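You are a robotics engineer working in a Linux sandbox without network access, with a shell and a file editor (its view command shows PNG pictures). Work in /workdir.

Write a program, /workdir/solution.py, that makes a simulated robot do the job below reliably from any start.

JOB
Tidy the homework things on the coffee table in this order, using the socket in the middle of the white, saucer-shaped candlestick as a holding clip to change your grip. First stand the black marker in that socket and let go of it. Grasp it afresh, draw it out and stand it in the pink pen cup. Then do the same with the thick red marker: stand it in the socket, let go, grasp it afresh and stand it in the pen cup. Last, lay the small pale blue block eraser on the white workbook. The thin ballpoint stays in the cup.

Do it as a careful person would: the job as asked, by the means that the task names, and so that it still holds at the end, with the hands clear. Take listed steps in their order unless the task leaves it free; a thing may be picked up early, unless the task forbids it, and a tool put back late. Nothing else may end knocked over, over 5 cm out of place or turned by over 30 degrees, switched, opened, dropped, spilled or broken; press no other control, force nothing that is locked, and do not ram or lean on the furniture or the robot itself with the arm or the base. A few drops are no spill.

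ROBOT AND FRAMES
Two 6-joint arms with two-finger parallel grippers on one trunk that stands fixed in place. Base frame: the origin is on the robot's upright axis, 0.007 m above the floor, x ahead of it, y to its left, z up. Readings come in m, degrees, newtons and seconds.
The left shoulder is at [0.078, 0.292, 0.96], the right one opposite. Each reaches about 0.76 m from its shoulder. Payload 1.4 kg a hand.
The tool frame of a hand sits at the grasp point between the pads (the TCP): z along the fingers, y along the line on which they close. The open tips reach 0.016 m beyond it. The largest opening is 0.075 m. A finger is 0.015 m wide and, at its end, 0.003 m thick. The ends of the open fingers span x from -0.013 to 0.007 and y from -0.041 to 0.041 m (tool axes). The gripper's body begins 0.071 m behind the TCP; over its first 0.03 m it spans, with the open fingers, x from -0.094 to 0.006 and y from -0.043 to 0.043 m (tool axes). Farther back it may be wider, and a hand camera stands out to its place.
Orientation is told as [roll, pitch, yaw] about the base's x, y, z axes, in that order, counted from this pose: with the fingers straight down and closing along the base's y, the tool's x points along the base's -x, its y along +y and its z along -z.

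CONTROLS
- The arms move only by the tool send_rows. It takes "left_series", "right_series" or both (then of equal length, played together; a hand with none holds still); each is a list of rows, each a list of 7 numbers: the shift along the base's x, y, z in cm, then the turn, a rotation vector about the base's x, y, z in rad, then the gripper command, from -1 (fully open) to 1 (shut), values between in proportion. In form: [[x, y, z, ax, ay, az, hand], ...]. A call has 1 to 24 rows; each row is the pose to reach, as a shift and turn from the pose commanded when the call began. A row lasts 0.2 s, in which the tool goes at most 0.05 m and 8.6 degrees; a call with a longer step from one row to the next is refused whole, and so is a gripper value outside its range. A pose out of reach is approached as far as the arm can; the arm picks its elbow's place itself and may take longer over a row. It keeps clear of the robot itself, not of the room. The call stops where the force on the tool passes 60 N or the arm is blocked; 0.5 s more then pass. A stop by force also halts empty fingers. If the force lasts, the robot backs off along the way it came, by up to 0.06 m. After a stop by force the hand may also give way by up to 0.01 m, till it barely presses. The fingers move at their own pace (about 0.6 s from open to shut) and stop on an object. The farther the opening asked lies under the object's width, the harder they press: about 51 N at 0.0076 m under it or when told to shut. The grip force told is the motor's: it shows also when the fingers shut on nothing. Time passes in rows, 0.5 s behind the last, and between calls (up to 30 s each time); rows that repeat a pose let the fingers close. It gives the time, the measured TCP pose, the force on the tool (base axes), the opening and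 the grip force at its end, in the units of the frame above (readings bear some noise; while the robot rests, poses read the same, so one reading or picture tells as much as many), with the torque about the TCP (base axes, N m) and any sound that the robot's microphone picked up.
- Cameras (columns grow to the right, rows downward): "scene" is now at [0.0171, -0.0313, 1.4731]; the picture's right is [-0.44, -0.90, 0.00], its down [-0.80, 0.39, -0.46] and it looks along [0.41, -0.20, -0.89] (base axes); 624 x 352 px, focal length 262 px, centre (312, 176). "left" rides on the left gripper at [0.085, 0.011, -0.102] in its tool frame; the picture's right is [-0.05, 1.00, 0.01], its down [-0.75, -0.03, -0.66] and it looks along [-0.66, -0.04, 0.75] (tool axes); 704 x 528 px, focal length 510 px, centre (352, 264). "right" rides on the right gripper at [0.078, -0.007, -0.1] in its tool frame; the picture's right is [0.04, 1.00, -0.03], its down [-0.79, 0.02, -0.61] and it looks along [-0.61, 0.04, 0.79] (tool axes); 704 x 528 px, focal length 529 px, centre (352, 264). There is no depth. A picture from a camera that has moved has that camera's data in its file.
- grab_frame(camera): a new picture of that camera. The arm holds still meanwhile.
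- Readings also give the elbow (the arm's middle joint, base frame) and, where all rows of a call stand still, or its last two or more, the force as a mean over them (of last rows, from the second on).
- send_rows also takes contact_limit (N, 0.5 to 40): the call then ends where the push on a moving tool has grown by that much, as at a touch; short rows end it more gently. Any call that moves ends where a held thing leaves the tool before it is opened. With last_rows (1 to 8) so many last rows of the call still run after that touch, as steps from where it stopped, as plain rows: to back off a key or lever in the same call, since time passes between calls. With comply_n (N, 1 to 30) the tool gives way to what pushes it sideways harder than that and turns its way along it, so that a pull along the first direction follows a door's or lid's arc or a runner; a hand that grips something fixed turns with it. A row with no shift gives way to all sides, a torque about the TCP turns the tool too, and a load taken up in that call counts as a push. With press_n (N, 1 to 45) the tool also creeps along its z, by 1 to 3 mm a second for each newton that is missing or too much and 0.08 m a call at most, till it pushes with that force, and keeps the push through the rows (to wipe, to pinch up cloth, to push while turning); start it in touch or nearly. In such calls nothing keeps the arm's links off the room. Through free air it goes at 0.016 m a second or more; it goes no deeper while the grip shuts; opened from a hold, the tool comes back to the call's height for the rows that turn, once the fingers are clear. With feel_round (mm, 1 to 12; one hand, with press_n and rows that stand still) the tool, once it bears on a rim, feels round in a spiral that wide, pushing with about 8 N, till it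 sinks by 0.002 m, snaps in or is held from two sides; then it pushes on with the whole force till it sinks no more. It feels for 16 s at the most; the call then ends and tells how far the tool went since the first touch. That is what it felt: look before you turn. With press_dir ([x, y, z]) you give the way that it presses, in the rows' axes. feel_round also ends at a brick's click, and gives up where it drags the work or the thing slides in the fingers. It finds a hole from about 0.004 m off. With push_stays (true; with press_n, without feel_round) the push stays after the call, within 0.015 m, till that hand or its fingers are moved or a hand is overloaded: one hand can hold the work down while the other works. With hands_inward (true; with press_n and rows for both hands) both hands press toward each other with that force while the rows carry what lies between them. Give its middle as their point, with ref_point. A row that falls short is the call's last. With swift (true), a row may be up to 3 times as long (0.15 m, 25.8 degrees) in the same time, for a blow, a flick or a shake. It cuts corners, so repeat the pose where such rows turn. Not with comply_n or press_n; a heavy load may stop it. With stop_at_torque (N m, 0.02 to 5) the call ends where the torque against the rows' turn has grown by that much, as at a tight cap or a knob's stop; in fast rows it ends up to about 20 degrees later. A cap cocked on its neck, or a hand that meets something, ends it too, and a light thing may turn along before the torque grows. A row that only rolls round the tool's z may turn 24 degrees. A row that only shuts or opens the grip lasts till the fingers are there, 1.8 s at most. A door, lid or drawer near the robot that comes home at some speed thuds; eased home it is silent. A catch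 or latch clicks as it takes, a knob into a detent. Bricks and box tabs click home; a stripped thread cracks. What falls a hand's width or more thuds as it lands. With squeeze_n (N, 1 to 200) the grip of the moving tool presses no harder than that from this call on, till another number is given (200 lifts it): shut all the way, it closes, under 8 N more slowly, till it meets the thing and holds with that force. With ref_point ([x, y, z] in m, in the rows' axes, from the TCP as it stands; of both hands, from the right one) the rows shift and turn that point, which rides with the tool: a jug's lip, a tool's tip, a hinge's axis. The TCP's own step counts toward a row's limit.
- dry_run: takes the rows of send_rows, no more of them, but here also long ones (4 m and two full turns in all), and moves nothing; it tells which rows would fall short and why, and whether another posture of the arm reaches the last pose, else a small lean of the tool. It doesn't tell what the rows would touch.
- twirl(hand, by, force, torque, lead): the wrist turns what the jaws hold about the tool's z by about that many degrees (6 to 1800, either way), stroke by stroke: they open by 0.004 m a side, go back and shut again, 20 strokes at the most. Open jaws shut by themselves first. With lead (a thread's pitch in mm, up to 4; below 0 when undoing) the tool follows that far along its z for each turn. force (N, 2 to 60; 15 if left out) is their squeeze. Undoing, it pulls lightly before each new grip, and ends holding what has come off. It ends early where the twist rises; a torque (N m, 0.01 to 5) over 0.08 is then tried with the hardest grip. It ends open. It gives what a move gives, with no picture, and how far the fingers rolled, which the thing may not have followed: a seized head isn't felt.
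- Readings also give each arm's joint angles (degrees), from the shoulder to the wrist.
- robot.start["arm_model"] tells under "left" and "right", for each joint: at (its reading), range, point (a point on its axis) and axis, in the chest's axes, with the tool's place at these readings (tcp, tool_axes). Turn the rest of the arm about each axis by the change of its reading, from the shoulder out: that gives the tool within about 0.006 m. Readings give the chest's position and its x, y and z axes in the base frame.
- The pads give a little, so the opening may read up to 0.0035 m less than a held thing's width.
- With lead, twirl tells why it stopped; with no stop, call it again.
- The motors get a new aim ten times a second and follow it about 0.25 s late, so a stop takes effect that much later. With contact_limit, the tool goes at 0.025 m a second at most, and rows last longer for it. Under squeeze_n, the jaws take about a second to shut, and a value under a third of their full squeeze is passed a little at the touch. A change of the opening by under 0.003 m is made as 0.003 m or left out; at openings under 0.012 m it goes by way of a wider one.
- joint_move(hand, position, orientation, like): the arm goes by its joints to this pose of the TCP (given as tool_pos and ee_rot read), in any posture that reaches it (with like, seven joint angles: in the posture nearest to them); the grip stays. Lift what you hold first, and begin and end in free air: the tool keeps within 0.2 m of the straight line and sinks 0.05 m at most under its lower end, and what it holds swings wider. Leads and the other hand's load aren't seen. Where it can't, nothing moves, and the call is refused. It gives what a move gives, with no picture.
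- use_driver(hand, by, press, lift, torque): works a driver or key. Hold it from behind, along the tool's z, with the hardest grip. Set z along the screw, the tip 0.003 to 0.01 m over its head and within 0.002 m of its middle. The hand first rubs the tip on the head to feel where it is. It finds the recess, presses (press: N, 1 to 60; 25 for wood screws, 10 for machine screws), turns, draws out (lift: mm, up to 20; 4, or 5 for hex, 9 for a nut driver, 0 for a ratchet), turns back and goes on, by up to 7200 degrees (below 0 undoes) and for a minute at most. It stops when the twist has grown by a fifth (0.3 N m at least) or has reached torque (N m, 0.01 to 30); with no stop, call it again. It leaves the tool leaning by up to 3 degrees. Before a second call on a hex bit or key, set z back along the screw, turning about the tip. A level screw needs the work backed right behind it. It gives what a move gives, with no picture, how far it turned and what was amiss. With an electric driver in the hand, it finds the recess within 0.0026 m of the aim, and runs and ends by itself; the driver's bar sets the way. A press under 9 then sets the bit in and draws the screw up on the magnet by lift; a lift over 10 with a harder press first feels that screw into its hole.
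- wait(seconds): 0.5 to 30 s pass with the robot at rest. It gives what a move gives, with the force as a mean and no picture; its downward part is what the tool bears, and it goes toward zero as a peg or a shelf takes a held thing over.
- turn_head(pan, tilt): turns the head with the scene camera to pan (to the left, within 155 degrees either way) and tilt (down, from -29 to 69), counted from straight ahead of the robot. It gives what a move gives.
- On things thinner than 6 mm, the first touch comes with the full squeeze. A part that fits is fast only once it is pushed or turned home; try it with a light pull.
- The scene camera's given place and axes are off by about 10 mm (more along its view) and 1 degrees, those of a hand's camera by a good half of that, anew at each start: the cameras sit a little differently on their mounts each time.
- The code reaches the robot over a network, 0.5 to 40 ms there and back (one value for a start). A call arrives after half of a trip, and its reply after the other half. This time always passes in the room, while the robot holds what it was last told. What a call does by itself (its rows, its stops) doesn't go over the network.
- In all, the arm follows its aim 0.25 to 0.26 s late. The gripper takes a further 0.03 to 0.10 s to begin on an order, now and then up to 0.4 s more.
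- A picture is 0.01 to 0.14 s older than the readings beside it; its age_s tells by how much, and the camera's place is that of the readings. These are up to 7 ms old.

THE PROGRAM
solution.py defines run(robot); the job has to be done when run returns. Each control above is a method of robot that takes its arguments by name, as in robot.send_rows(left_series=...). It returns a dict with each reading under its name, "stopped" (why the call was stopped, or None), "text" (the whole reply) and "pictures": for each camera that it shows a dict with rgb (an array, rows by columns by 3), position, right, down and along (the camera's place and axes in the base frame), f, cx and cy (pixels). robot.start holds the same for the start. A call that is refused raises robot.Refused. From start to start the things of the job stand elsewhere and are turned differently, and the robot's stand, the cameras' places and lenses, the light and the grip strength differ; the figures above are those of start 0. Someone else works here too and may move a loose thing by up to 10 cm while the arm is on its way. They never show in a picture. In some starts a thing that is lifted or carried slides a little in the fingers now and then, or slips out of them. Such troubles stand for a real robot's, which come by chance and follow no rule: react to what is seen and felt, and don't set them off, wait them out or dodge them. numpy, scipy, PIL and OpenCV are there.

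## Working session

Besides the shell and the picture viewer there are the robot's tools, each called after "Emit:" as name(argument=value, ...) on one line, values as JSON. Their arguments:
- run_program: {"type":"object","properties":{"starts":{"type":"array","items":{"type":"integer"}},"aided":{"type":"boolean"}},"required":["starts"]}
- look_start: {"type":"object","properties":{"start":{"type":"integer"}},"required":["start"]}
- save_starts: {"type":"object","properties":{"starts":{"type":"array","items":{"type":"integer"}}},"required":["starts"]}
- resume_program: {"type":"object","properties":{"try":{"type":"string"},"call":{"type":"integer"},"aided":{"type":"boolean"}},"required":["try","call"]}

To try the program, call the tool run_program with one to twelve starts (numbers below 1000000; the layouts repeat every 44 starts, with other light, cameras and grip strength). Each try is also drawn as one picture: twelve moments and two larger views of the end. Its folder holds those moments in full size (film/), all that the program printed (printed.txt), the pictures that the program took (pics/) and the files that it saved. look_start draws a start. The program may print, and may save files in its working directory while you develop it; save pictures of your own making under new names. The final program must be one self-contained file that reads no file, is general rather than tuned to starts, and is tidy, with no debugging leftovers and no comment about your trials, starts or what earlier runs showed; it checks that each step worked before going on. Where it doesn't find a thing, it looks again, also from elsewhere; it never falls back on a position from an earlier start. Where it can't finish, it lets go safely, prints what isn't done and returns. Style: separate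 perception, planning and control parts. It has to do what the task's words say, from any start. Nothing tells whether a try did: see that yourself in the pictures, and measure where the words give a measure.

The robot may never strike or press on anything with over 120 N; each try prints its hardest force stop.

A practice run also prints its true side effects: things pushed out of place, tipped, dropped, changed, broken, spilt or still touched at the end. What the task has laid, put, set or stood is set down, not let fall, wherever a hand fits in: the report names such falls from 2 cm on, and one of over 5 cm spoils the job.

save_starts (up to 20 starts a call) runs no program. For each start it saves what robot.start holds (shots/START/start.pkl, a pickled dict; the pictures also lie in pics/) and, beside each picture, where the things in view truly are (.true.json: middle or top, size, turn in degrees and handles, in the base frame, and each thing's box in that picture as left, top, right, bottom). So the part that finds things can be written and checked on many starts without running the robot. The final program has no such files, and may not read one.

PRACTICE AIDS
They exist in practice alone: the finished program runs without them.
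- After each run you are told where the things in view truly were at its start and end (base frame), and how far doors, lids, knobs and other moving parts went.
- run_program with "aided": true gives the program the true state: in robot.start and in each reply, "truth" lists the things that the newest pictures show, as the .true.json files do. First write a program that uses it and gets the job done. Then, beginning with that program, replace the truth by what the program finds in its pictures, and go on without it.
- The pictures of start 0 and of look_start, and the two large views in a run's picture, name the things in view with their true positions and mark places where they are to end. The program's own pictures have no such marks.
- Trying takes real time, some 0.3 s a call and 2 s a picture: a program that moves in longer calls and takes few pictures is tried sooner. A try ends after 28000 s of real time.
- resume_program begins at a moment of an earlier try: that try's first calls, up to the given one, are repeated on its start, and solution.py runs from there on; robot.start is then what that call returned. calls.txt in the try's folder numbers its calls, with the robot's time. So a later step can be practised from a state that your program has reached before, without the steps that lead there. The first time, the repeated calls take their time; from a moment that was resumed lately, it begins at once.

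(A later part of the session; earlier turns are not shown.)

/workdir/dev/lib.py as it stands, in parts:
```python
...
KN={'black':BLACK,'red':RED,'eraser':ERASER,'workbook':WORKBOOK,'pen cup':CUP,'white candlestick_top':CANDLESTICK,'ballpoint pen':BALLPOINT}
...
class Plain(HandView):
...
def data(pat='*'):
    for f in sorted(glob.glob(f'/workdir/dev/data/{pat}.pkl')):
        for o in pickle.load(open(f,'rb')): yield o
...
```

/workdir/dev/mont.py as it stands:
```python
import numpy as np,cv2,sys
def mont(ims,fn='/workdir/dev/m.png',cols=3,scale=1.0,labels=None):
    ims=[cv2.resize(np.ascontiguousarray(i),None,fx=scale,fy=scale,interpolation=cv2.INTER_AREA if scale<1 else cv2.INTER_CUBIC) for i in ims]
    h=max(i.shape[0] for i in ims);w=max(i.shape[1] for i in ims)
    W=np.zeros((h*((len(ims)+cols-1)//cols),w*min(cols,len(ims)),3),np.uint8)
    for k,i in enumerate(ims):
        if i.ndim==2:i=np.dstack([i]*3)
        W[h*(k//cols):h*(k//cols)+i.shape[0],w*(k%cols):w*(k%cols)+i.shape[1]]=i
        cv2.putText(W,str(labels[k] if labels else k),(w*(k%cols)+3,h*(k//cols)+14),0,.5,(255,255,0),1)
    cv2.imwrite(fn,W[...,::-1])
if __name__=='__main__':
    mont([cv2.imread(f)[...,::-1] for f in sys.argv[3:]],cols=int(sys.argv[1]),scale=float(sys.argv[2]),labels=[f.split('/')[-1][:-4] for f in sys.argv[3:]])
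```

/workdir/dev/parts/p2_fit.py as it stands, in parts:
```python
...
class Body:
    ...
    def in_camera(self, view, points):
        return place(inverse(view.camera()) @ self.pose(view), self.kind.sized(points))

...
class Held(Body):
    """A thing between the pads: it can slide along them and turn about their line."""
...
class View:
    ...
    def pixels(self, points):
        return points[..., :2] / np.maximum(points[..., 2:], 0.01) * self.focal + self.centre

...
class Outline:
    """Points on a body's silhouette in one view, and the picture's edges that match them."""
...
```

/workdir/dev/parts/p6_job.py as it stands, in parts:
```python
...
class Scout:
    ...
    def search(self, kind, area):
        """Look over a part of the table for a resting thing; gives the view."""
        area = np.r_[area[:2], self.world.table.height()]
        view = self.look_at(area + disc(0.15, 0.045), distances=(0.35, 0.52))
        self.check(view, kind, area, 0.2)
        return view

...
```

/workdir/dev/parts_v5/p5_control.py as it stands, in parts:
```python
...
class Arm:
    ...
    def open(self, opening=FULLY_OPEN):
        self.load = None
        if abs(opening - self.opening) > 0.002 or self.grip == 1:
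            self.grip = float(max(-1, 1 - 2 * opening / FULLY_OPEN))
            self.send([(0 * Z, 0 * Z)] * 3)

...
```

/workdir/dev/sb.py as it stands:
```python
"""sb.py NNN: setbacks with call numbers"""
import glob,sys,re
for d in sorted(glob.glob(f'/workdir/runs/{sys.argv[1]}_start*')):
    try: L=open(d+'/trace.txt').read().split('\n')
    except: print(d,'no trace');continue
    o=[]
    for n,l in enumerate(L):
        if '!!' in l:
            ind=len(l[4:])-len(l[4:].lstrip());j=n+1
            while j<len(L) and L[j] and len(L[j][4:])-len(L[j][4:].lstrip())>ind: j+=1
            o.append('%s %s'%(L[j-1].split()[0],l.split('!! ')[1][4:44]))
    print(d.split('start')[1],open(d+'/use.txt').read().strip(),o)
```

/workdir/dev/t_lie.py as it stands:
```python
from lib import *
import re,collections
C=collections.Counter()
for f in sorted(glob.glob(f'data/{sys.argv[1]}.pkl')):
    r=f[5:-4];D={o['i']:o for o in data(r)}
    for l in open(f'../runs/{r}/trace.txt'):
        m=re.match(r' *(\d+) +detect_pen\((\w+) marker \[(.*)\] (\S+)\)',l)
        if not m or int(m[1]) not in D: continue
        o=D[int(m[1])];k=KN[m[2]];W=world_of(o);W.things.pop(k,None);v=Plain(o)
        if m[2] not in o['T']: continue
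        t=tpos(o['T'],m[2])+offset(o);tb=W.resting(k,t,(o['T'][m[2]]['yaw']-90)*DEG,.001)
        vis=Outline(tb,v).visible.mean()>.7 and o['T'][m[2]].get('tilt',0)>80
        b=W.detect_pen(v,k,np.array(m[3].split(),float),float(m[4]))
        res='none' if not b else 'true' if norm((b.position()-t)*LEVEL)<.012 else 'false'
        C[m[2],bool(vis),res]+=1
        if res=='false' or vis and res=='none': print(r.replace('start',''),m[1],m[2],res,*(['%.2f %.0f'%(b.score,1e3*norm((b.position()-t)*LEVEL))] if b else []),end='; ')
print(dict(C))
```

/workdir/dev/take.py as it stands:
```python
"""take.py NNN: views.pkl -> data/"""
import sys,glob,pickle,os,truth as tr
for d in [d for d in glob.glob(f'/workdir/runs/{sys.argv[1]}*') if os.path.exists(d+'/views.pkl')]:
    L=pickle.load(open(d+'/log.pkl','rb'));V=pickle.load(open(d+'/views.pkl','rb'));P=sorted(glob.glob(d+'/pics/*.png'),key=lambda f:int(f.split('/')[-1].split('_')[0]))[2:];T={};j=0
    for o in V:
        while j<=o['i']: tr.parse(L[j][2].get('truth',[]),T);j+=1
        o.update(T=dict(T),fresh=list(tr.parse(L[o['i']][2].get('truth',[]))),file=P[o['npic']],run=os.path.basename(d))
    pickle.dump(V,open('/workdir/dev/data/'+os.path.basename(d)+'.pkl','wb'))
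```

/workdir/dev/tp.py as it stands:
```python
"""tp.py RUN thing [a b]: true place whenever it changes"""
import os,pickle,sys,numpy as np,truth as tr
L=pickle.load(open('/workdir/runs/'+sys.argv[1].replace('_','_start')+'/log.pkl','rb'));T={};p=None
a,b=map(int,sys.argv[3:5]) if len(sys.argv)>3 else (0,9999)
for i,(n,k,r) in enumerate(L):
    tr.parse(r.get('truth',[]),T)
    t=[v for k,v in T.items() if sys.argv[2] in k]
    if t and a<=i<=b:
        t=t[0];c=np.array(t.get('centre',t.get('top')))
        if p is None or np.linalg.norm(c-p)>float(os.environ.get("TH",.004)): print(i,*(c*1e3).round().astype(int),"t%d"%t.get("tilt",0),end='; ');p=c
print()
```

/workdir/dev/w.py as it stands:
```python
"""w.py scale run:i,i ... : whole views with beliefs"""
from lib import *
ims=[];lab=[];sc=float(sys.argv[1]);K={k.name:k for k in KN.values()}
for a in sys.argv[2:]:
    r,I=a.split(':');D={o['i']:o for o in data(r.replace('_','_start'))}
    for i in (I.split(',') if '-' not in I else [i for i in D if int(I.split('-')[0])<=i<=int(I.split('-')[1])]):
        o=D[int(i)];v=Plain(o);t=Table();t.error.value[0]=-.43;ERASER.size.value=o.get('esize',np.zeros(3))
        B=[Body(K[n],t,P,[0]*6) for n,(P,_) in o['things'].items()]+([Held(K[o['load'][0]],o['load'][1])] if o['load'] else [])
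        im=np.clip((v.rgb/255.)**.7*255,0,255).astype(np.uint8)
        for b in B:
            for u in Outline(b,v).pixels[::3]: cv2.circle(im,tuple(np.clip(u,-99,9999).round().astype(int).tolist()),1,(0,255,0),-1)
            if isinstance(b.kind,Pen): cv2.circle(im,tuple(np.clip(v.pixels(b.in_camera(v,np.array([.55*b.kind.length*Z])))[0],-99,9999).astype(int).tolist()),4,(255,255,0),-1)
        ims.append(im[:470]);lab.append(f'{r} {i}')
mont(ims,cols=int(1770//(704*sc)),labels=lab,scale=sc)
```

Emit:
run_program(starts=[34,35,41,42,43,78,79,51,61,145,62,86], aided=true)

```text
start 34: the program ran to its end; ended at 611 s after 353 calls; force stops 0; side effects: none; picture: runs/020_start34/film.png
truly, at the start (base frame, m): marker middle [0.254, 0.019, 0.435], turned -97.0 degrees; white candlestick top [0.422, 0.228, 0.432], turned -7.0 degrees; marker middle [0.248, -0.004, 0.435], turned -97.0 degrees; eraser middle [0.318, 0.21, 0.44], turned 125.0 degrees; workbook middle [0.496, -0.219, 0.434], turned 70.0 degrees; enamel candlestick middle [0.434, 0.227, 0.444], turned -7.0 degrees; ballpoint pen middle [0.443, 0.065, 0.514], turned -97.0 degrees; pen cup middle [0.423, 0.067, 0.49], turned -97.0 degrees; glass middle [0.618, 0.436, 0.492], turned -97.0 degrees; coffee table middle [0.414, 0.088, 0.215], turned -98.0 degrees
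truly, at the end (base frame, m): marker middle [0.423, 0.055, 0.539], turned -43.0 degrees; white candlestick top [0.422, 0.228, 0.432], turned -7.0 degrees; marker middle [0.424, 0.079, 0.524], turned -92.0 degrees; eraser middle [0.498, -0.221, 0.454], turned 21.0 degrees; workbook middle [0.496, -0.219, 0.434], turned 70.0 degrees

start 35: the program ran to its end; ended at 533 s after 316 calls; force stops 0; side effects: none; picture: runs/020_start35/film.png
truly, at the start (base frame, m): marker middle [0.393, 0.025, 0.451], turned -96.0 degrees; white candlestick top [0.563, 0.238, 0.449], turned -6.0 degrees; marker middle [0.383, 0.049, 0.451], turned -96.0 degrees; eraser middle [0.383, 0.206, 0.457], turned -52.0 degrees; workbook middle [0.545, -0.263, 0.45], turned -3.0 degrees; ballpoint pen middle [0.561, 0.054, 0.53], turned 72.0 degrees; pen cup middle [0.58, 0.049, 0.506], turned 73.0 degrees; enamel candlestick middle [0.576, 0.237, 0.461], turned -6.0 degrees; coffee table middle [0.556, 0.098, 0.225], turned -98.0 degrees
truly, at the end (base frame, m): marker middle [0.586, 0.059, 0.555], turned -35.0 degrees; white candlestick top [0.564, 0.238, 0.449], turned -6.0 degrees; eraser middle [0.548, -0.262, 0.471], turned 126.0 degrees; workbook middle [0.546, -0.263, 0.45], turned -3.0 degrees; round speaker pairing button middle [0.199, -0.786, 0.484], slid to -0.0 (shut 0.0, open 0.002); round speaker power key middle [0.213, -0.817, 0.484], slid to -0.0 (shut 0.0, open 0.002)
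truly, parts that move: round speaker pairing button slides from 0 (shut) to 2 (open) mm: -0 at the start, -0 to -0 on the way, -0 at the end; round speaker power key slides from 0 (shut) to 2 (open) mm: -0 at the start, -0 to -0 on the way, -0 at the end

start 41: the program ran to its end; ended at 643 s after 403 calls; force stops 0; side effects: none; picture: runs/020_start41/film.png
truly, at the start (base frame, m): marker middle [0.46, -0.065, 0.448], turned -87.0 degrees; white candlestick top [0.601, 0.219, 0.445], turned 3.0 degrees; marker middle [0.452, 0.003, 0.448], turned -87.0 degrees; eraser middle [0.46, 0.078, 0.453], turned 103.0 degrees; workbook middle [0.654, -0.263, 0.447], turned 146.0 degrees; enamel candlestick middle [0.613, 0.22, 0.457], turned 3.0 degrees; pen cup middle [0.624, 0.045, 0.503], turned 140.0 degrees; coffee table middle [0.616, 0.08, 0.219], turned -89.0 degrees
truly, at the end (base frame, m): marker middle [0.615, 0.049, 0.552], turned 109.0 degrees; white candlestick top [0.61, 0.22, 0.445], turned 4.0 degrees; marker middle [0.646, 0.027, 0.537], turned 112.0 degrees; eraser middle [0.628, -0.247, 0.467], turned 76.0 degrees; workbook middle [0.654, -0.263, 0.447], turned 146.0 degrees
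Trying again: the black marker did not go into the socket.
Trying again: the black marker did not go into the socket.
Trying again: the black marker did not go into the socket.
Trying again: the black marker did not go into the socket.

start 42: the program ran to its end; ended at 592 s after 347 calls; force stops 0; side effects: none; picture: runs/020_start42/film.png
truly, at the start (base frame, m): marker middle [0.262, -0.211, 0.446], turned -94.0 degrees; white candlestick top [0.438, 0.055, 0.444], turned -4.0 degrees; marker middle [0.263, -0.142, 0.446], turned -94.0 degrees; eraser middle [0.367, -0.096, 0.451], turned -52.0 degrees; workbook middle [0.481, -0.451, 0.446], turned -35.0 degrees; ballpoint pen middle [0.463, -0.098, 0.525], turned -60.0 degrees; pen cup middle [0.447, -0.109, 0.501], turned -59.0 degrees; enamel candlestick middle [0.45, 0.054, 0.456], turned -4.0 degrees; coffee table middle [0.436, -0.085, 0.217], turned -96.0 degrees
truly, at the end (base frame, m): marker middle [0.474, -0.11, 0.548], turned 141.0 degrees; white candlestick top [0.438, 0.055, 0.444], turned -4.0 degrees; pen cup top [0.447, -0.109, 0.443], turned -59.0 degrees; marker middle [0.44, -0.099, 0.535], turned -23.0 degrees; eraser middle [0.481, -0.45, 0.465], turned -84.0 degrees; workbook middle [0.481, -0.451, 0.446], turned -35.0 degrees

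start 43: the program ran to its end; ended at 628 s after 366 calls; force stops 0; side effects: none; picture: runs/020_start43/film.png
truly, at the start (base frame, m): marker middle [0.302, -0.089, 0.447], turned -88.0 degrees; white candlestick top [0.447, 0.194, 0.445], turned 2.0 degrees; marker middle [0.294, -0.02, 0.447], turned -88.0 degrees; eraser middle [0.294, 0.159, 0.453], turned 58.0 degrees; workbook middle [0.539, -0.294, 0.447], turned -74.0 degrees; ballpoint pen middle [0.469, 0.029, 0.526], turned 24.0 degrees; pen cup middle [0.478, 0.012, 0.502], turned 24.0 degrees; enamel candlestick middle [0.46, 0.195, 0.457], turned 2.0 degrees; coffee table middle [0.46, 0.055, 0.218], turned -90.0 degrees; glass middle [0.616, 0.446, 0.505], turned -88.0 degrees
truly, at the end (base frame, m): marker middle [0.491, 0.017, 0.551], turned 78.0 degrees; white candlestick top [0.447, 0.195, 0.445], turned 2.0 degrees; pen cup top [0.478, 0.012, 0.444], turned 24.0 degrees; marker middle [0.468, 0.008, 0.536], turned 41.0 degrees; eraser middle [0.54, -0.296, 0.467], turned -24.0 degrees; workbook middle [0.539, -0.294, 0.447], turned -74.0 degrees
Trying again: the black marker is not seen where it was.

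start 78: the program ran to its end; ended at 644 s after 373 calls; force stops 0; side effects: none; picture: runs/020_start78/film.png
truly, at the start (base frame, m): marker middle [0.254, 0.019, 0.435], turned -97.0 degrees; white candlestick top [0.422, 0.228, 0.432], turned -7.0 degrees; marker middle [0.248, -0.004, 0.435], turned -97.0 degrees; eraser middle [0.318, 0.21, 0.44], turned 125.0 degrees; workbook middle [0.496, -0.219, 0.434], turned 70.0 degrees; ballpoint pen middle [0.443, 0.065, 0.514], turned -97.0 degrees; pen cup middle [0.423, 0.067, 0.49], turned -97.0 degrees; enamel candlestick middle [0.434, 0.227, 0.444], turned -7.0 degrees; coffee table middle [0.414, 0.088, 0.215], turned -98.0 degrees; glass middle [0.618, 0.436, 0.492], turned -97.0 degrees
truly, at the end (base frame, m): marker middle [0.419, 0.056, 0.539], turned 41.0 degrees; white candlestick top [0.421, 0.228, 0.432], turned -7.0 degrees; pen cup top [0.423, 0.067, 0.431], turned -97.0 degrees; marker middle [0.43, 0.079, 0.524], turned 163.0 degrees; eraser middle [0.496, -0.217, 0.454], turned 0.0 degrees; workbook middle [0.496, -0.219, 0.434], turned 70.0 degrees

start 79: the program ran to its end; ended at 533 s after 322 calls; force stops 0; side effects: none; picture: runs/020_start79/film.png
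truly, at the start (base frame, m): marker middle [0.393, 0.025, 0.451], turned -96.0 degrees; white candlestick top [0.563, 0.238, 0.449], turned -6.0 degrees; marker middle [0.383, 0.049, 0.451], turned -96.0 degrees; eraser middle [0.383, 0.206, 0.457], turned -52.0 degrees; workbook middle [0.545, -0.263, 0.45], turned -3.0 degrees; ballpoint pen middle [0.561, 0.054, 0.53], turned 72.0 degrees; pen cup middle [0.58, 0.049, 0.506], turned 73.0 degrees; enamel candlestick middle [0.576, 0.237, 0.461], turned -6.0 degrees; coffee table middle [0.556, 0.098, 0.225], turned -98.0 degrees
truly, at the end (base frame, m): marker middle [0.557, 0.066, 0.553], turned -35.0 degrees; white candlestick top [0.564, 0.238, 0.449], turned -6.0 degrees; marker middle [0.574, 0.039, 0.54], turned -22.0 degrees; eraser middle [0.546, -0.262, 0.471], turned -114.0 degrees; workbook middle [0.545, -0.263, 0.45], turned -3.0 degrees; round speaker pairing button middle [0.199, -0.786, 0.484], slid to -0.0 (shut 0.0, open 0.002); round speaker power key middle [0.213, -0.817, 0.484], slid to -0.0 (shut 0.0, open 0.002)
truly, parts that move: round speaker pairing button slides from 0 (shut) to 2 (open) mm: -0 at the start, -0 to -0 on the way, -0 at the end; round speaker power key slides from 0 (shut) to 2 (open) mm: -0 at the start, -0 to -0 on the way, -0 at the end

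start 51: the program ran to its end; ended at 694 s after 393 calls; force stops 0; side effects: none; picture: runs/020_start51/film.png
truly, at the start (base frame, m): marker middle [0.247, -0.076, 0.418], turned -92.0 degrees; white candlestick top [0.393, 0.144, 0.416], turned -2.0 degrees; pen cup top [0.406, -0.035, 0.415], turned -82.0 degrees; marker middle [0.243, -0.101, 0.418], turned -92.0 degrees; workbook middle [0.424, -0.359, 0.418], turned -8.0 degrees; ballpoint pen middle [0.425, -0.032, 0.498], turned -83.0 degrees; pen cup middle [0.406, -0.035, 0.474], turned -82.0 degrees; enamel candlestick middle [0.406, 0.144, 0.428], turned -2.0 degrees; coffee table middle [0.397, 0.004, 0.203], turned -93.0 degrees; glass middle [0.567, 0.361, 0.476], turned -92.0 degrees
truly, at the end (base frame, m): marker middle [0.398, -0.025, 0.522], turned -145.0 degrees; white candlestick top [0.394, 0.144, 0.416], turned -2.0 degrees; pen cup top [0.406, -0.035, 0.415], turned -82.0 degrees; marker middle [0.388, -0.053, 0.506], turned -77.0 degrees; eraser middle [0.423, -0.359, 0.438], turned -138.0 degrees; workbook middle [0.424, -0.359, 0.418], turned -8.0 degrees

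start 61: the program ran to its end; ended at 614 s after 356 calls; force stops 0; side effects: none; picture: runs/020_start61/film.png
truly, at the start (base frame, m): marker middle [0.271, -0.114, 0.433], turned -94.0 degrees; white candlestick top [0.427, 0.103, 0.43], turned -4.0 degrees; marker middle [0.266, -0.138, 0.433], turned -94.0 degrees; eraser middle [0.29, -0.008, 0.438], turned -13.0 degrees; workbook middle [0.465, -0.359, 0.432], turned 18.0 degrees; ballpoint pen middle [0.419, -0.027, 0.512], turned 72.0 degrees; pen cup middle [0.438, -0.032, 0.488], turned 72.0 degrees; enamel candlestick middle [0.44, 0.102, 0.443], turned -4.0 degrees; coffee table middle [0.426, -0.037, 0.214], turned -95.0 degrees
truly, at the end (base frame, m): marker middle [0.418, -0.048, 0.537], turned -92.0 degrees; white candlestick top [0.42, 0.101, 0.43], turned -4.0 degrees; marker middle [0.435, -0.02, 0.522], turned -58.0 degrees; eraser middle [0.467, -0.36, 0.452], turned -52.0 degrees; workbook middle [0.465, -0.359, 0.432], turned 18.0 degrees
Trying again: the left arm has no clear way.

start 145: the program ran to its end; ended at 634 s after 370 calls; force stops 0; side effects: none; picture: runs/020_start145/film.png
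truly, at the start (base frame, m): marker middle [0.562, 0.018, 0.449], turned 87.0 degrees; white candlestick top [0.381, -0.23, 0.447], turned -132.0 degrees; pen cup top [0.391, -0.08, 0.445], turned 128.0 degrees; marker middle [0.563, -0.052, 0.449], turned 87.0 degrees; eraser middle [0.574, -0.199, 0.454], turned 5.0 degrees; workbook middle [0.381, 0.268, 0.448], turned 6.0 degrees; ballpoint pen middle [0.376, -0.093, 0.528], turned 127.0 degrees; pen cup middle [0.391, -0.08, 0.504], turned 128.0 degrees; enamel candlestick middle [0.372, -0.24, 0.459], turned -132.0 degrees; coffee table middle [0.389, -0.112, 0.217], turned 85.0 degrees
truly, at the end (base frame, m): marker middle [0.395, -0.094, 0.553], turned 138.0 degrees; white candlestick top [0.381, -0.23, 0.447], turned -132.0 degrees; marker middle [0.385, -0.074, 0.538], turned -163.0 degrees; eraser middle [0.379, 0.269, 0.468], turned 56.0 degrees; workbook middle [0.381, 0.268, 0.448], turned 6.0 degrees
truly, parts that move: soundbar volume up button slides from 0 (shut) to 2 (open) mm: -0 at the start, -0 to -0 on the way, -0 at the end

start 62: the program ran to its end; ended at 470 s after 288 calls; force stops 0; side effects: none; picture: runs/020_start62/film.png
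truly, at the start (base frame, m): marker middle [0.397, -0.055, 0.437], turned -90.0 degrees; white candlestick top [0.544, 0.175, 0.435], turned 0.0 degrees; marker middle [0.385, -0.032, 0.437], turned -90.0 degrees; eraser middle [0.347, 0.036, 0.442], turned -177.0 degrees; workbook middle [0.657, -0.333, 0.437], turned -85.0 degrees; ballpoint pen middle [0.565, -0.002, 0.516], turned -128.0 degrees; pen cup middle [0.549, 0.01, 0.492], turned -127.0 degrees; enamel candlestick middle [0.556, 0.175, 0.447], turned 0.0 degrees; coffee table middle [0.551, 0.035, 0.211], turned -92.0 degrees; glass middle [0.72, 0.414, 0.495], turned -90.0 degrees
truly, at the end (base frame, m): marker middle [0.526, -0.009, 0.541], turned 152.0 degrees; white candlestick top [0.546, 0.175, 0.435], turned 0.0 degrees; pen cup top [0.549, 0.01, 0.434], turned -127.0 degrees; marker middle [0.542, 0.034, 0.525], turned -84.0 degrees; eraser middle [0.612, -0.338, 0.456], turned 106.0 degrees; workbook middle [0.657, -0.333, 0.437], turned -85.0 degrees

start 86: the program ran to its end; ended at 546 s after 320 calls; force stops 0; side effects: none; picture: runs/020_start86/film.png
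truly, at the start (base frame, m): marker middle [0.262, -0.211, 0.446], turned -94.0 degrees; white candlestick top [0.438, 0.055, 0.444], turned -4.0 degrees; marker middle [0.263, -0.142, 0.446], turned -94.0 degrees; eraser middle [0.367, -0.096, 0.451], turned -52.0 degrees; workbook middle [0.481, -0.451, 0.446], turned -35.0 degrees; ballpoint pen middle [0.463, -0.098, 0.525], turned -60.0 degrees; pen cup middle [0.447, -0.109, 0.501], turned -59.0 degrees; enamel candlestick middle [0.45, 0.054, 0.456], turned -4.0 degrees; coffee table middle [0.436, -0.085, 0.217], turned -96.0 degrees; glass middle [0.633, 0.288, 0.504], turned -94.0 degrees
truly, at the end (base frame, m): marker middle [0.438, -0.101, 0.55], turned 150.0 degrees; white candlestick top [0.439, 0.052, 0.444], turned -4.0 degrees; marker middle [0.452, -0.118, 0.535], turned -153.0 degrees; eraser middle [0.48, -0.453, 0.465], turned -83.0 degrees; workbook middle [0.481, -0.451, 0.446], turned -35.0 degrees
Trying again: the black marker is not seen where it was.
```

```bash
cd /workdir/dev && export OMP_NUM_THREADS=1 && python3 take.py 020 >/dev/null; python3 sb.py 020; cat s6.py; python3 s6.py '020_start41'; python3 ev.py 020_41 25 150
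```

```text
145 362 MB 51 s []
34 359 MB 53 s []
35 340 MB 40 s []
41 341 MB 46 s ['140 black marker did not go into the socket', '140 black marker did not go into the socket']
42 364 MB 49 s []
43 330 MB 47 s ['56 black marker is not seen where it was']
51 348 MB 56 s []
61 350 MB 51 s ['77 left arm has no clear way']
62 336 MB 38 s []
78 375 MB 60 s []
79 338 MB 46 s []
86 363 MB 48 s ['51 black marker is not seen where it was']
from lib import *
rows={}
for o in data(sys.argv[1]):
    if not o['load'] or o['load'][0]=='eraser': continue
    W=world_of(o);n=o['load'][0].split()[0];k=KN[n];cs=W.things[CANDLESTICK];P=o['tool']@o['load'][1];e=pen_ends(P,k)[0]-cs.position()
    if norm(e*LEVEL)>.03 or e[2]>.058: continue
    v=Plain(o);L=Held(k,o['load'][1]);v.hide(Outline(L,v).pixels,3);f=W.detect_socket(v,cs,.016)
    if not f: continue
    a=f.position()
    tm=tpos(o['T'],n)-tpos(o['T'],'white candlestick_top');bm=origin(P)-a-SOCKET_FLOOR*Z;d=tm-bm;h=unit(axis(o['tool'],2)*LEVEL)
    pr=o['prior'][0];ang=lambda H:np.degrees(np.arctan2(H[0,2],-H[2,2]))
    print('%s %s %d sl%.0f h%.0f dp%+.1f | z%+.0f al%+.1f sd%+.1f tilt %d/%.1f'%(o['run'][9:],n[0],o['i'],ang(pr),L.grip()[2,3]*1e3,ang(o['load'][1])-ang(pr),d[2]*1e3,d@h*1e3,d@np.cross(Z,h)*1e3,o['T'][n].get('tilt',0),np.degrees(np.arccos(P[2,2]))))
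41 b 74 sl56 h137 dp-1.2 | z+6 al+3.2 sd-1.2 tilt 3/0.3
41 b 95 sl56 h138 dp-1.0 | z+6 al+3.3 sd-1.5 tilt 3/0.6
41 b 119 sl56 h139 dp-1.0 | z+8 al+3.2 sd-1.7 tilt 3/0.1
41 b 139 sl56 h137 dp-1.2 | z+6 al+2.7 sd-1.5 tilt 3/0.2
41 b 186 sl56 h132 dp-0.6 | z+3 al+0.3 sd-1.1 tilt 1/0.1
41 r 285 sl56 h133 dp-1.2 | z+0 al-0.1 sd+0.5 tilt 2/1.0
44 ds(bp cup) 0.76; 44 advance_marker(black) !! the black did not go into the socket; 48 plan_pick(black)>0.0077 left; 57 td(left 0.0080)>-0.0047; 62 grasp(left black); 67 mh(black:0.00) 0.41 t1; 70 mh(black:0.00) 0.33 t7; 74 mh(black:0.00) 0.31 t3; 76 td(left lean0)>0.0097; 88 mh(black:0.31) 0.44 t3; 91 mh(black:0.31) 0.30 t7; 95 mh(black:0.31) 0.30 t3; 97 td(left lean0)>0.0110; 113 mh(black:0.30) 0.33 t2; 116 mh(black:0.30) 0.31 t3; 119 mh(black:0.30) 0.33 t3; 120 td(left lean0)>0.0119; 133 mh(black:0.33) 0.44 t3; 136 mh(black:0.33) 0.34 t7; 139 mh(black:0.33) 0.35 t3; 140 td(left lean0)>0.0101; 
```

```bash
cd /workdir/dev && export OMP_NUM_THREADS=1 && cat > z.py <<'E'
"""z.py run:i,i : zoom round the held pen's lower end"""
from lib import *
ims=[];lab=[];K={k.name:k for k in KN.values()}
for a in sys.argv[1:]:
    r,I=a.split(':');D={o['i']:o for o in data(r.replace('_','_start'))}
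    for i in I.split(','):
        o=D[int(i)];v=Plain(o);L=Held(K[o['load'][0]],o['load'][1]);e=v.pixels(L.in_camera(v,np.array([-.35*L.kind.length*Z])))[0]
        im=np.clip((v.rgb/255.)**.6*255,0,255).astype(np.uint8);M=np.array([[3,0,290-3*e[0]],[0,3,260-3*e[1]]]);im=cv2.warpAffine(im,M,(580,560),flags=cv2.INTER_CUBIC)
        for u in Outline(L,v).pixels[::3]: cv2.circle(im,tuple((M@np.r_[u,1]).round().astype(int).tolist()),1,(0,255,0),-1)
        ims.append(im);lab.append(f'{r} {i}')
mont(ims,cols=3,labels=lab,scale=1)
E
python3 z.py 020_41:67,70,74,88,139,186; python3 t_lie.py '020_start41'; python3 tp.py 020_41 black 40 100 | head -30; sed -n '/ 48 /,/ 88 /p' ../runs/020_start41/trace.txt | head -50
```

```text
020_41 48 black none; {('red', True, 'true'): 3, ('black', True, 'true'): 2, ('black', True, 'none'): 1}
40 460 -65 448 t90; 64 457 -65 492 t89; 65 581 150 704 t37; 66 606 221 659 t1; 68 599 220 622 t7; 69 599 218 618 t7; 71 604 221 630 t3; 72 603 221 608 t3; 73 607 219 604 t3; 76 602 221 594 t2; 78 604 220 589 t2; 80 604 220 583 t2; 81 604 220 579 t2; 84 604 221 613 t2; 85 558 252 647 t39; 87 605 219 658 t3; 89 601 218 620 t6; 90 603 217 615 t7; 92 604 221 633 t2; 93 603 221 611 t2; 94 607 219 604 t3; 96 604 221 602 t2; 97 607 219 599 t3; 98 604 221 595 t2; 100 605 220 590 t2; 
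 48     check(black marker) -> 0.0015
 48      detect_pen(black marker [ 0.45 -0.07  0.45] 0.1200) -> black marker:0.68
 48     check(red marker) -> 0.0041
 48      detect_pen(red marker [0.45 0.   0.45] 0.1200) -> red marker:0.65
 48   plan_pick(black marker) -> 0.0077 left
 53   track_pen(black marker) -> True
 57   touch_down(left 0.0080) -> -0.0047
 62   grasp(left black marker)
 64   deliver(left candlestick) !! the black marker did not go into the socket
 67    detect_socket(candlestick:0.00 0.0160) -> candlestick:0.00
 67    measure_held(black marker:0.00) -> black marker:0.41
 70    detect_socket(candlestick:0.00 0.0030) -> candlestick:0.00
 70    measure_held(black marker:0.00) -> black marker:0.33
 74    detect_socket(candlestick:0.00 0.0030) -> candlestick:0.00
 74    measure_held(black marker:0.00) -> black marker:0.31
 76    touch_down(left 0.0120 [-0. -0. -1.]) -> 0.0097
 84    find(candlestick) -> True
 86     check(candlestick) -> 0.0015
 86      detect(candlestick [0.59 0.22 0.44] 0.1200) -> candlestick:0.81
 88    detect_socket(candlestick:0.00 0.0160) -> candlestick:0.00
```

View /workdir/dev/m.png

```text
The path /workdir/dev/m.png does not exist. Please provide a valid path.
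```

```bash
cd /workdir/dev && export OMP_NUM_THREADS=1 && cat st.py; python3 st.py 020_41 72 84 black; python3 st.py 020_41 184 200 black; python3 z.py 020_41:67,70,74,88,139,186
```

```text
"""st.py RUN a b [pen]: compact steps; pen's middle relative to the socket (or cup)"""
import pickle,sys,numpy as np,truth as tr
L=pickle.load(open('/workdir/runs/'+sys.argv[1].replace('_','_start')+'/log.pkl','rb'));a,b=map(int,sys.argv[2:4]);T={}
f=lambda v,d=0:','.join('%.*f'%(d,x) for x in v).replace('-0,','0,')
for i,(n,k,r) in enumerate(L[:b+1]):
    tr.parse(r.get('truth',[]),T)
    if 'left_tool_pos' not in r: continue
    if i>=a and n=='send_rows':
        s='left' if 'left_series' in k else 'right';R=np.array(k[s+'_series']);x=''
        if len(sys.argv)>4:
            t=T[sys.argv[4]];h=T['pen cup']['centre']-np.r_[0,0,.0585] if len(sys.argv)>5 else T['white candlestick_top']['top'];x='| '+f((np.array(t['centre'])-h-[0,0,t['size'][2]/2])*1e3)+' t%.0f'%t.get('tilt',0)
        print(i,'c',f(R[-1,:3]*10),'g',f((np.array(r[s+'_tool_pos'])-last[s+'_tool_pos'])*1000,1),'F',f(r[s+'_contact_force']),x,r['stopped'] or '','REACH'*('out of reach' in r['text']),*([r[s+'_gripper_width']] if abs(r[s+'_gripper_width']-last[s+'_gripper_width'])>.0004 else []),*[l[:90] for l in r['text'].split('\n') if 'sound' in l or 'thud' in l or 'left the' in l])
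    last=r
72 c -6,-1,-34 g -1.4,-1.5,-22.0 F -5,3,4 | 2,2,55 t3  
73 c 2,-4,-7 g 3.4,-3.1,-4.4 F -4,3,4 | 6,0,51 t3  
75 c -6,3,-2 g -2.5,1.1,-1.6 F 1,1,1 | 4,1,49 t3  
76 c 1,-1,-5 g -2.1,1.8,-8.3 F -7,4,7 | 1,2,41 t2  
77 c 0,0,-2 g -0.9,-0.5,-2.0 F -4,3,4 | 0,3,39 t2  
78 c 1,0,-3 g 2.9,-1.3,-2.3 F -5,2,4 | 3,1,36 t2  
79 c 0,0,-3 g -0.1,0.0,-3.7 F -4,3,4 | 3,1,33 t2  
80 c 0,0,-3 g 0.1,0.2,-3.3 F -6,4,5 | 3,1,30 t2  
81 c 0,0,-3 g -0.1,-0.1,-3.4 F -4,3,5 | 3,1,26 t2  
82 c 0,0,-3 g 0.1,-0.1,-0.5 F -4,3,5 | 4,1,26 t2  
83 c 0,0,-3 g 2.4,-0.8,-0.4 F -6,4,5 | 6,0,26 t3  
84 c 7,-1,52 g -2.1,2.6,35.4 F 4,-2,-5 | 3,2,60 t2  
184 c 5,6,-17 g 5.3,5.2,-17.4 F 0,-1,1 | 3,-1,52 t2  
185 c -2,1,-6 g -1.6,1.8,-5.5 F -4,2,4 | 0,0,47 t1  
187 c 1,-2,-6 g 0.4,-1.8,-7.3 F -4,1,4 | 1,0,39 t1  
188 c 0,0,-2 g 0.5,-0.1,-1.4 F -5,3,4 | 2,0,38 t1  
189 c 0,0,-3 g -0.2,0.1,-3.5 F -4,3,4 | 2,0,34 t1  
190 c 0,0,-3 g -0.2,-0.8,-3.4 F -5,3,5 | 2,0,31 t1  
191 c 0,0,-3 g 1.0,0.4,-1.8 F -2,2,2 | 2,-1,29 t1  
192 c 0,0,-3 g -1.4,0.4,-4.1 F -4,2,4 | 1,0,25 t1  
193 c 0,0,-3 g 0.5,-1.1,-2.5 F -9,6,9 | 2,0,22 t1  
194 c 0,0,-3 g 0.5,0.6,-3.9 F -6,4,5 | 2,0,19 t1  
195 c 0,0,-2 g -0.6,-0.4,-1.3 F -5,4,5 | 2,0,17 t1  
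196 c 0,0,-5 g -0.8,0.6,-4.5 F -3,2,4 | 1,0,13 t1  
197 c 0,0,-3 g 1.3,-0.3,-3.0 F -7,4,7 | 2,-1,10 t1  
198 c 0,0,-3 g -0.6,0.0,-3.4 F -5,4,5 | 2,0,7 t1  
199 c 0,0,-3 g 0.3,-1.4,-2.8 F -9,6,11 | 2,-1,4 t1  
200 c 0,0,-3 g -0.2,1.4,-3.6 F -6,2,5 | 2,0,1 t1  
```

View /workdir/dev/m.png

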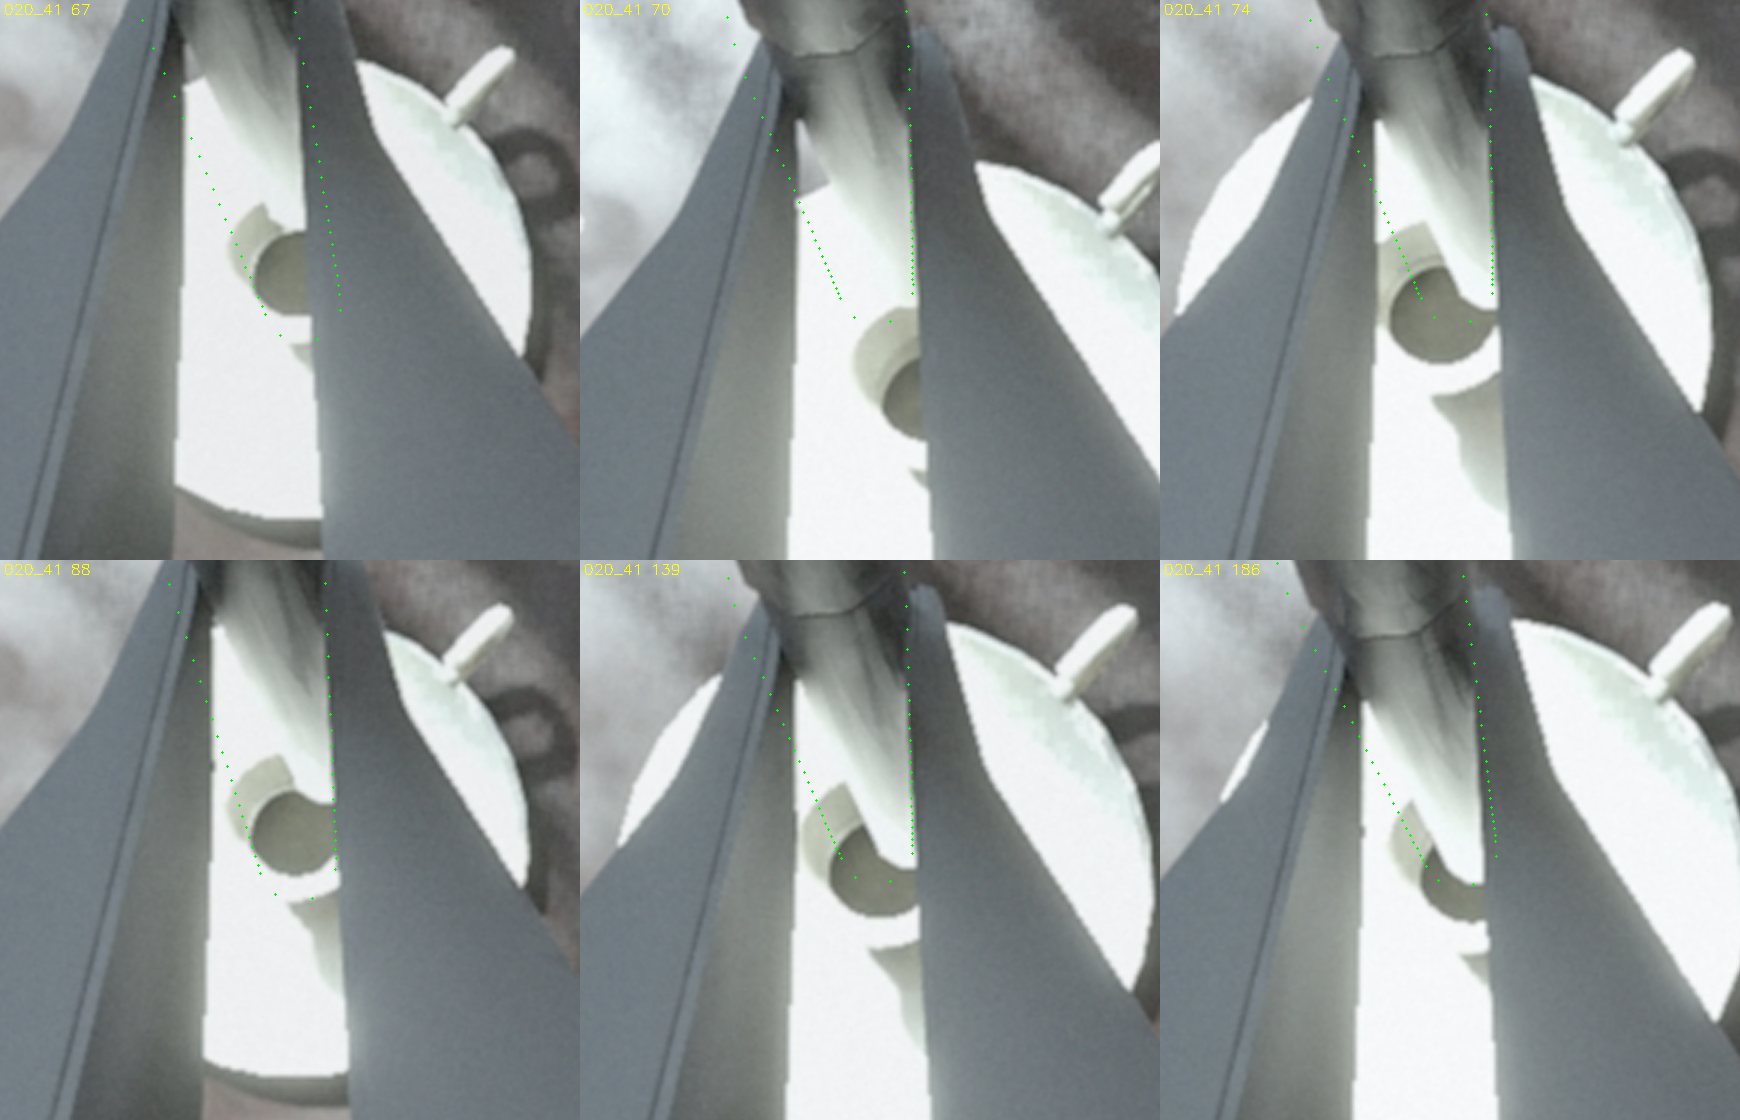

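```bash
cd /workdir/runs && python3 - <<'E'
import glob,re,numpy as np
np.set_printoptions(precision=1,suppress=True,linewidth=200)
for key in ('0.0200','0.0120','0.0250 \[','0.0080','0.0250\)','-0.0010'):
    v=[]
    for f in sorted(glob.glob('01[6-9]*/trace.txt')+glob.glob('02*/trace.txt')):
        for l in open(f):
            m=re.search(r'touch_down\(\w+ '+key+r'.*-> (\S+)',l)
            if m: v.append((float(m.group(1)),f[:12]))
    a=np.array([x for x,_ in v]);fin=np.sort(a[np.isfinite(a)])*1000
    print(key,len(a),'inf',np.isinf(a).sum(),fin[:6],fin[-6:],np.median(fin).round(1))
E
cd ../dev; python3 s6.py '020*' | awk '{print}' | head -50
```

```text
0.0200 103 inf 0 [-14.6 -14.5 -10.3  -9.5  -3.9  -3.1] [ 7.   7.1  8.8  9.2 10.8 13.4] 1.4
0.0120 123 inf 103 [-38.5   1.9   2.3   2.9   3.6   4.8] [ 9.7 10.  10.1 11.  11.1 11.9] 6.6
0.0250 \[ 105 inf 0 [-128.  -126.8 -115.9  -10.2   -8.9   -7.4] [3.7 4.7 5.  5.1 6.3 8.4] -0.9
0.0080 111 inf 0 [-6.6 -5.  -4.7 -4.7 -4.3 -4.3] [1.2 1.4 1.6 2.3 3.1 3.8] -1.5
0.0250\) 0 inf 0 [] [] nan
-0.0010 51 inf 50 [-2.4] [-2.4] -2.4
145 b 107 sl62 h126 dp-0.6 | z-3 al-1.0 sd+1.1 tilt 0/0.2
145 r 230 sl62 h127 dp-1.2 | z-3 al-0.6 sd+2.2 tilt 1/0.7
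34 b 118 sl75 h117 dp-1.0 | z-2 al-1.3 sd+0.9 tilt 1/0.9
34 r 212 sl62 h102 dp-0.4 | z-2 al-1.1 sd-0.3 tilt 0/0.3
35 b 74 sl56 h136 dp-0.6 | z+1 al-0.0 sd-0.4 tilt 1/0.6
35 r 168 sl56 h105 dp-0.2 | z+2 al-0.4 sd-0.1 tilt 1/1.0
41 b 74 sl56 h137 dp-1.2 | z+6 al+3.2 sd-1.2 tilt 3/0.3
41 b 95 sl56 h138 dp-1.0 | z+6 al+3.3 sd-1.5 tilt 3/0.6
41 b 119 sl56 h139 dp-1.0 | z+8 al+3.2 sd-1.7 tilt 3/0.1
41 b 139 sl56 h137 dp-1.2 | z+6 al+2.7 sd-1.5 tilt 3/0.2
41 b 186 sl56 h132 dp-0.6 | z+3 al+0.3 sd-1.1 tilt 1/0.1
41 r 285 sl56 h133 dp-1.2 | z+0 al-0.1 sd+0.5 tilt 2/1.0
42 b 104 sl49 h148 dp-0.8 | z+3 al-1.1 sd-0.1 tilt 1/0.6
42 r 237 sl56 h99 dp-0.8 | z-5 al+2.1 sd+1.1 tilt 1/0.6
43 b 119 sl62 h131 dp+0.0 | z+0 al-2.6 sd+0.5 tilt 1/0.3
43 r 217 sl68 h102 dp-0.6 | z+0 al-3.0 sd-0.2 tilt 0/0.1
51 b 109 sl50 h178 dp-0.2 | z+1 al-0.3 sd-0.3 tilt 0/0.3
51 r 243 sl57 h103 dp-0.8 | z+0 al+2.9 sd-0.0 tilt 1/0.1
61 b 104 sl61 h132 dp-2.8 | z-3 al-0.8 sd+0.4 tilt 1/0.2
61 r 233 sl56 h114 dp-4.8 | z+17 al+1.8 sd-2.2 tilt 1/5.2
61 r 237 sl56 h110 dp-5.1 | z+13 al+4.1 sd+0.2 tilt 4/0.9
62 b 74 sl62 h132 dp+0.2 | z-0 al-2.9 sd-0.3 tilt 0/0.5
62 r 174 sl62 h90 dp-0.6 | z-0 al-1.8 sd-1.3 tilt 0/0.4
78 b 100 sl80 h129 dp-0.6 | z+0 al-4.3 sd-0.6 tilt 3/3.2
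78 r 233 sl74 h103 dp-0.4 | z-0 al-4.3 sd-0.3 tilt 0/0.4
79 b 74 sl62 h133 dp-0.2 | z+0 al-1.0 sd-0.1 tilt 0/0.3
79 r 173 sl56 h103 dp-0.4 | z-1 al+0.6 sd-1.7 tilt 1/0.6
86 b 79 sl49 h147 dp-0.8 | z+3 al-0.6 sd+0.1 tilt 0/0.2
86 r 216 sl56 h100 dp+1.2 | z-1 al+1.3 sd-0.5 tilt 2/0.2<stdin>:3: SyntaxWarning: invalid escape sequence '\['
<stdin>:3: SyntaxWarning: invalid escape sequence '\)'
numpy/_core/fromnumeric.py:3860: RuntimeWarning: Mean of empty slice.
  return _methods._mean(a, axis=axis, dtype=dtype,
numpy/_core/_methods.py:144: RuntimeWarning: invalid value encountered in scalar divide
  ret = ret.dtype.type(ret / rcount)
```

```bash
cd /workdir/dev && python3 ev.py 020_61 45 110; sed -n '/^ 7[0-9] /p' ../runs/020_start61/trace.txt; python3 tp.py 020_43 black 0 70; python3 tp.py 020_86 black 0 70; python3 tp.py 020_61 'white candlestick_top' 0 400; python3 tp.py 020_41 'white candlestick_top' 0 400
```

```text
47 plan_pick(black)>-0.0694 left; 47 plan_relay(black)>0.0089 right; 53 td(right 0.0080)>-0.0010; 59 grasp(right black); 63 td(right)>0.0001; 75 advance_marker(black) !! the left arm has no clear way; 77 plan_pick(black)>0.0068 left; 80 plan_pick(black)>0.0076 left; 88 td(left 0.0080)>-0.0033; 93 grasp(left black); 98 mh(black:0.00) 0.58 t1; 101 mh(black:0.00) 0.57 t1; 104 mh(black:0.00) 0.56 t1; 
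 75  advance_marker(black marker) !! the left arm has no clear way
 75   locate(black marker)
 75    find(black marker) -> True
 77     check(black marker) -> 0.0047
 77      detect_pen(black marker [ 0.37 -0.11  0.43] 0.1200) -> black marker:0.73
 77     check(red marker) -> 0.0141
 77      detect_pen(red marker [ 0.26 -0.14  0.43] 0.1200) -> red marker:0.69
 77   plan_pick(black marker) -> 0.0068 left
 78  advance_marker(black marker) -> False
 78   locate(black marker)
 78    find(black marker) -> True
0 302 -89 447 t90; 55 365 -119 447 t90; 
0 262 -211 446 t90; 50 355 -227 446 t90; 70 356 -228 495 t89; 
0 427 103 430 t0; 258 428 99 430 t0; 281 422 100 430 t0; 
0 601 219 445 t0; 202 606 219 445 t0; 303 610 220 445 t0; 
```

```bash
cd /workdir/dev && export OMP_NUM_THREADS=1 && grep -H "touch_down(.* 0.0200" ../runs/0{16,17,18,19,20}*/trace.txt | awk '$NF<-0.008 || $NF>0.008'; python3 ev.py 020_61 205 260;  python3 tp.py 020_61 red 210 260; python3 w.py 0.8 020_61:210-240
```

```text
../runs/016_start1/trace.txt:189    touch_down(right 0.0200 [-0. -0. -1.]) -> 0.0088
../runs/016_start14/trace.txt: 76    touch_down(left 0.0200 [-0. -0. -1.]) -> 0.0108
../runs/016_start17/trace.txt:273    touch_down(left 0.0200 [-0. -0. -1.]) -> -0.0146
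../runs/016_start7/trace.txt:120    touch_down(right 0.0200 [-0. -0. -1.]) -> 0.0092
../runs/018_start21/trace.txt:166    touch_down(left 0.0200 [-0. -0. -1.]) -> -0.0095
../runs/019_start35/trace.txt:404    touch_down(left 0.0200 [-0. -0. -1.]) -> -0.0145
../runs/019_start38/trace.txt:157    touch_down(left 0.0200 [-0.05  0.03 -1.  ]) -> -0.0103
../runs/020_start61/trace.txt:247    touch_down(left 0.0200 [-0. -0. -1.]) -> 0.0134
211 plan_pick(red)>0.0113 left; 219 td(left 0.0080)>-0.0015; 225 grasp(left red); 230 mh(red:0.00) 0.49 t1; 233 mh(red:0.00) 0.52 t1; 237 mh(red:0.00) 0.52 t4; 247 td(left lean0)>0.0134; 
210 327 -121 433 t90; 226 331 -121 433 t90; 227 325 -114 476 t89; 228 321 47 600 t45; 229 433 96 627 t1; 231 428 106 596 t1; 232 426 105 592 t1; 234 424 101 615 t4; 235 426 101 590 t4; 236 425 101 584 t4; 238 426 99 579 t5; 239 426 98 574 t5; 241 426 99 569 t5; 243 426 99 563 t5; 245 428 99 557 t5; 247 427 99 550 t5; 249 427 99 545 t5; 251 428 99 538 t5; 253 426 99 532 t5; 255 428 99 527 t5; 256 429 99 523 t5; 259 400 75 515 t28; grep: ../runs/017*/trace.txt: No such file or directory
```

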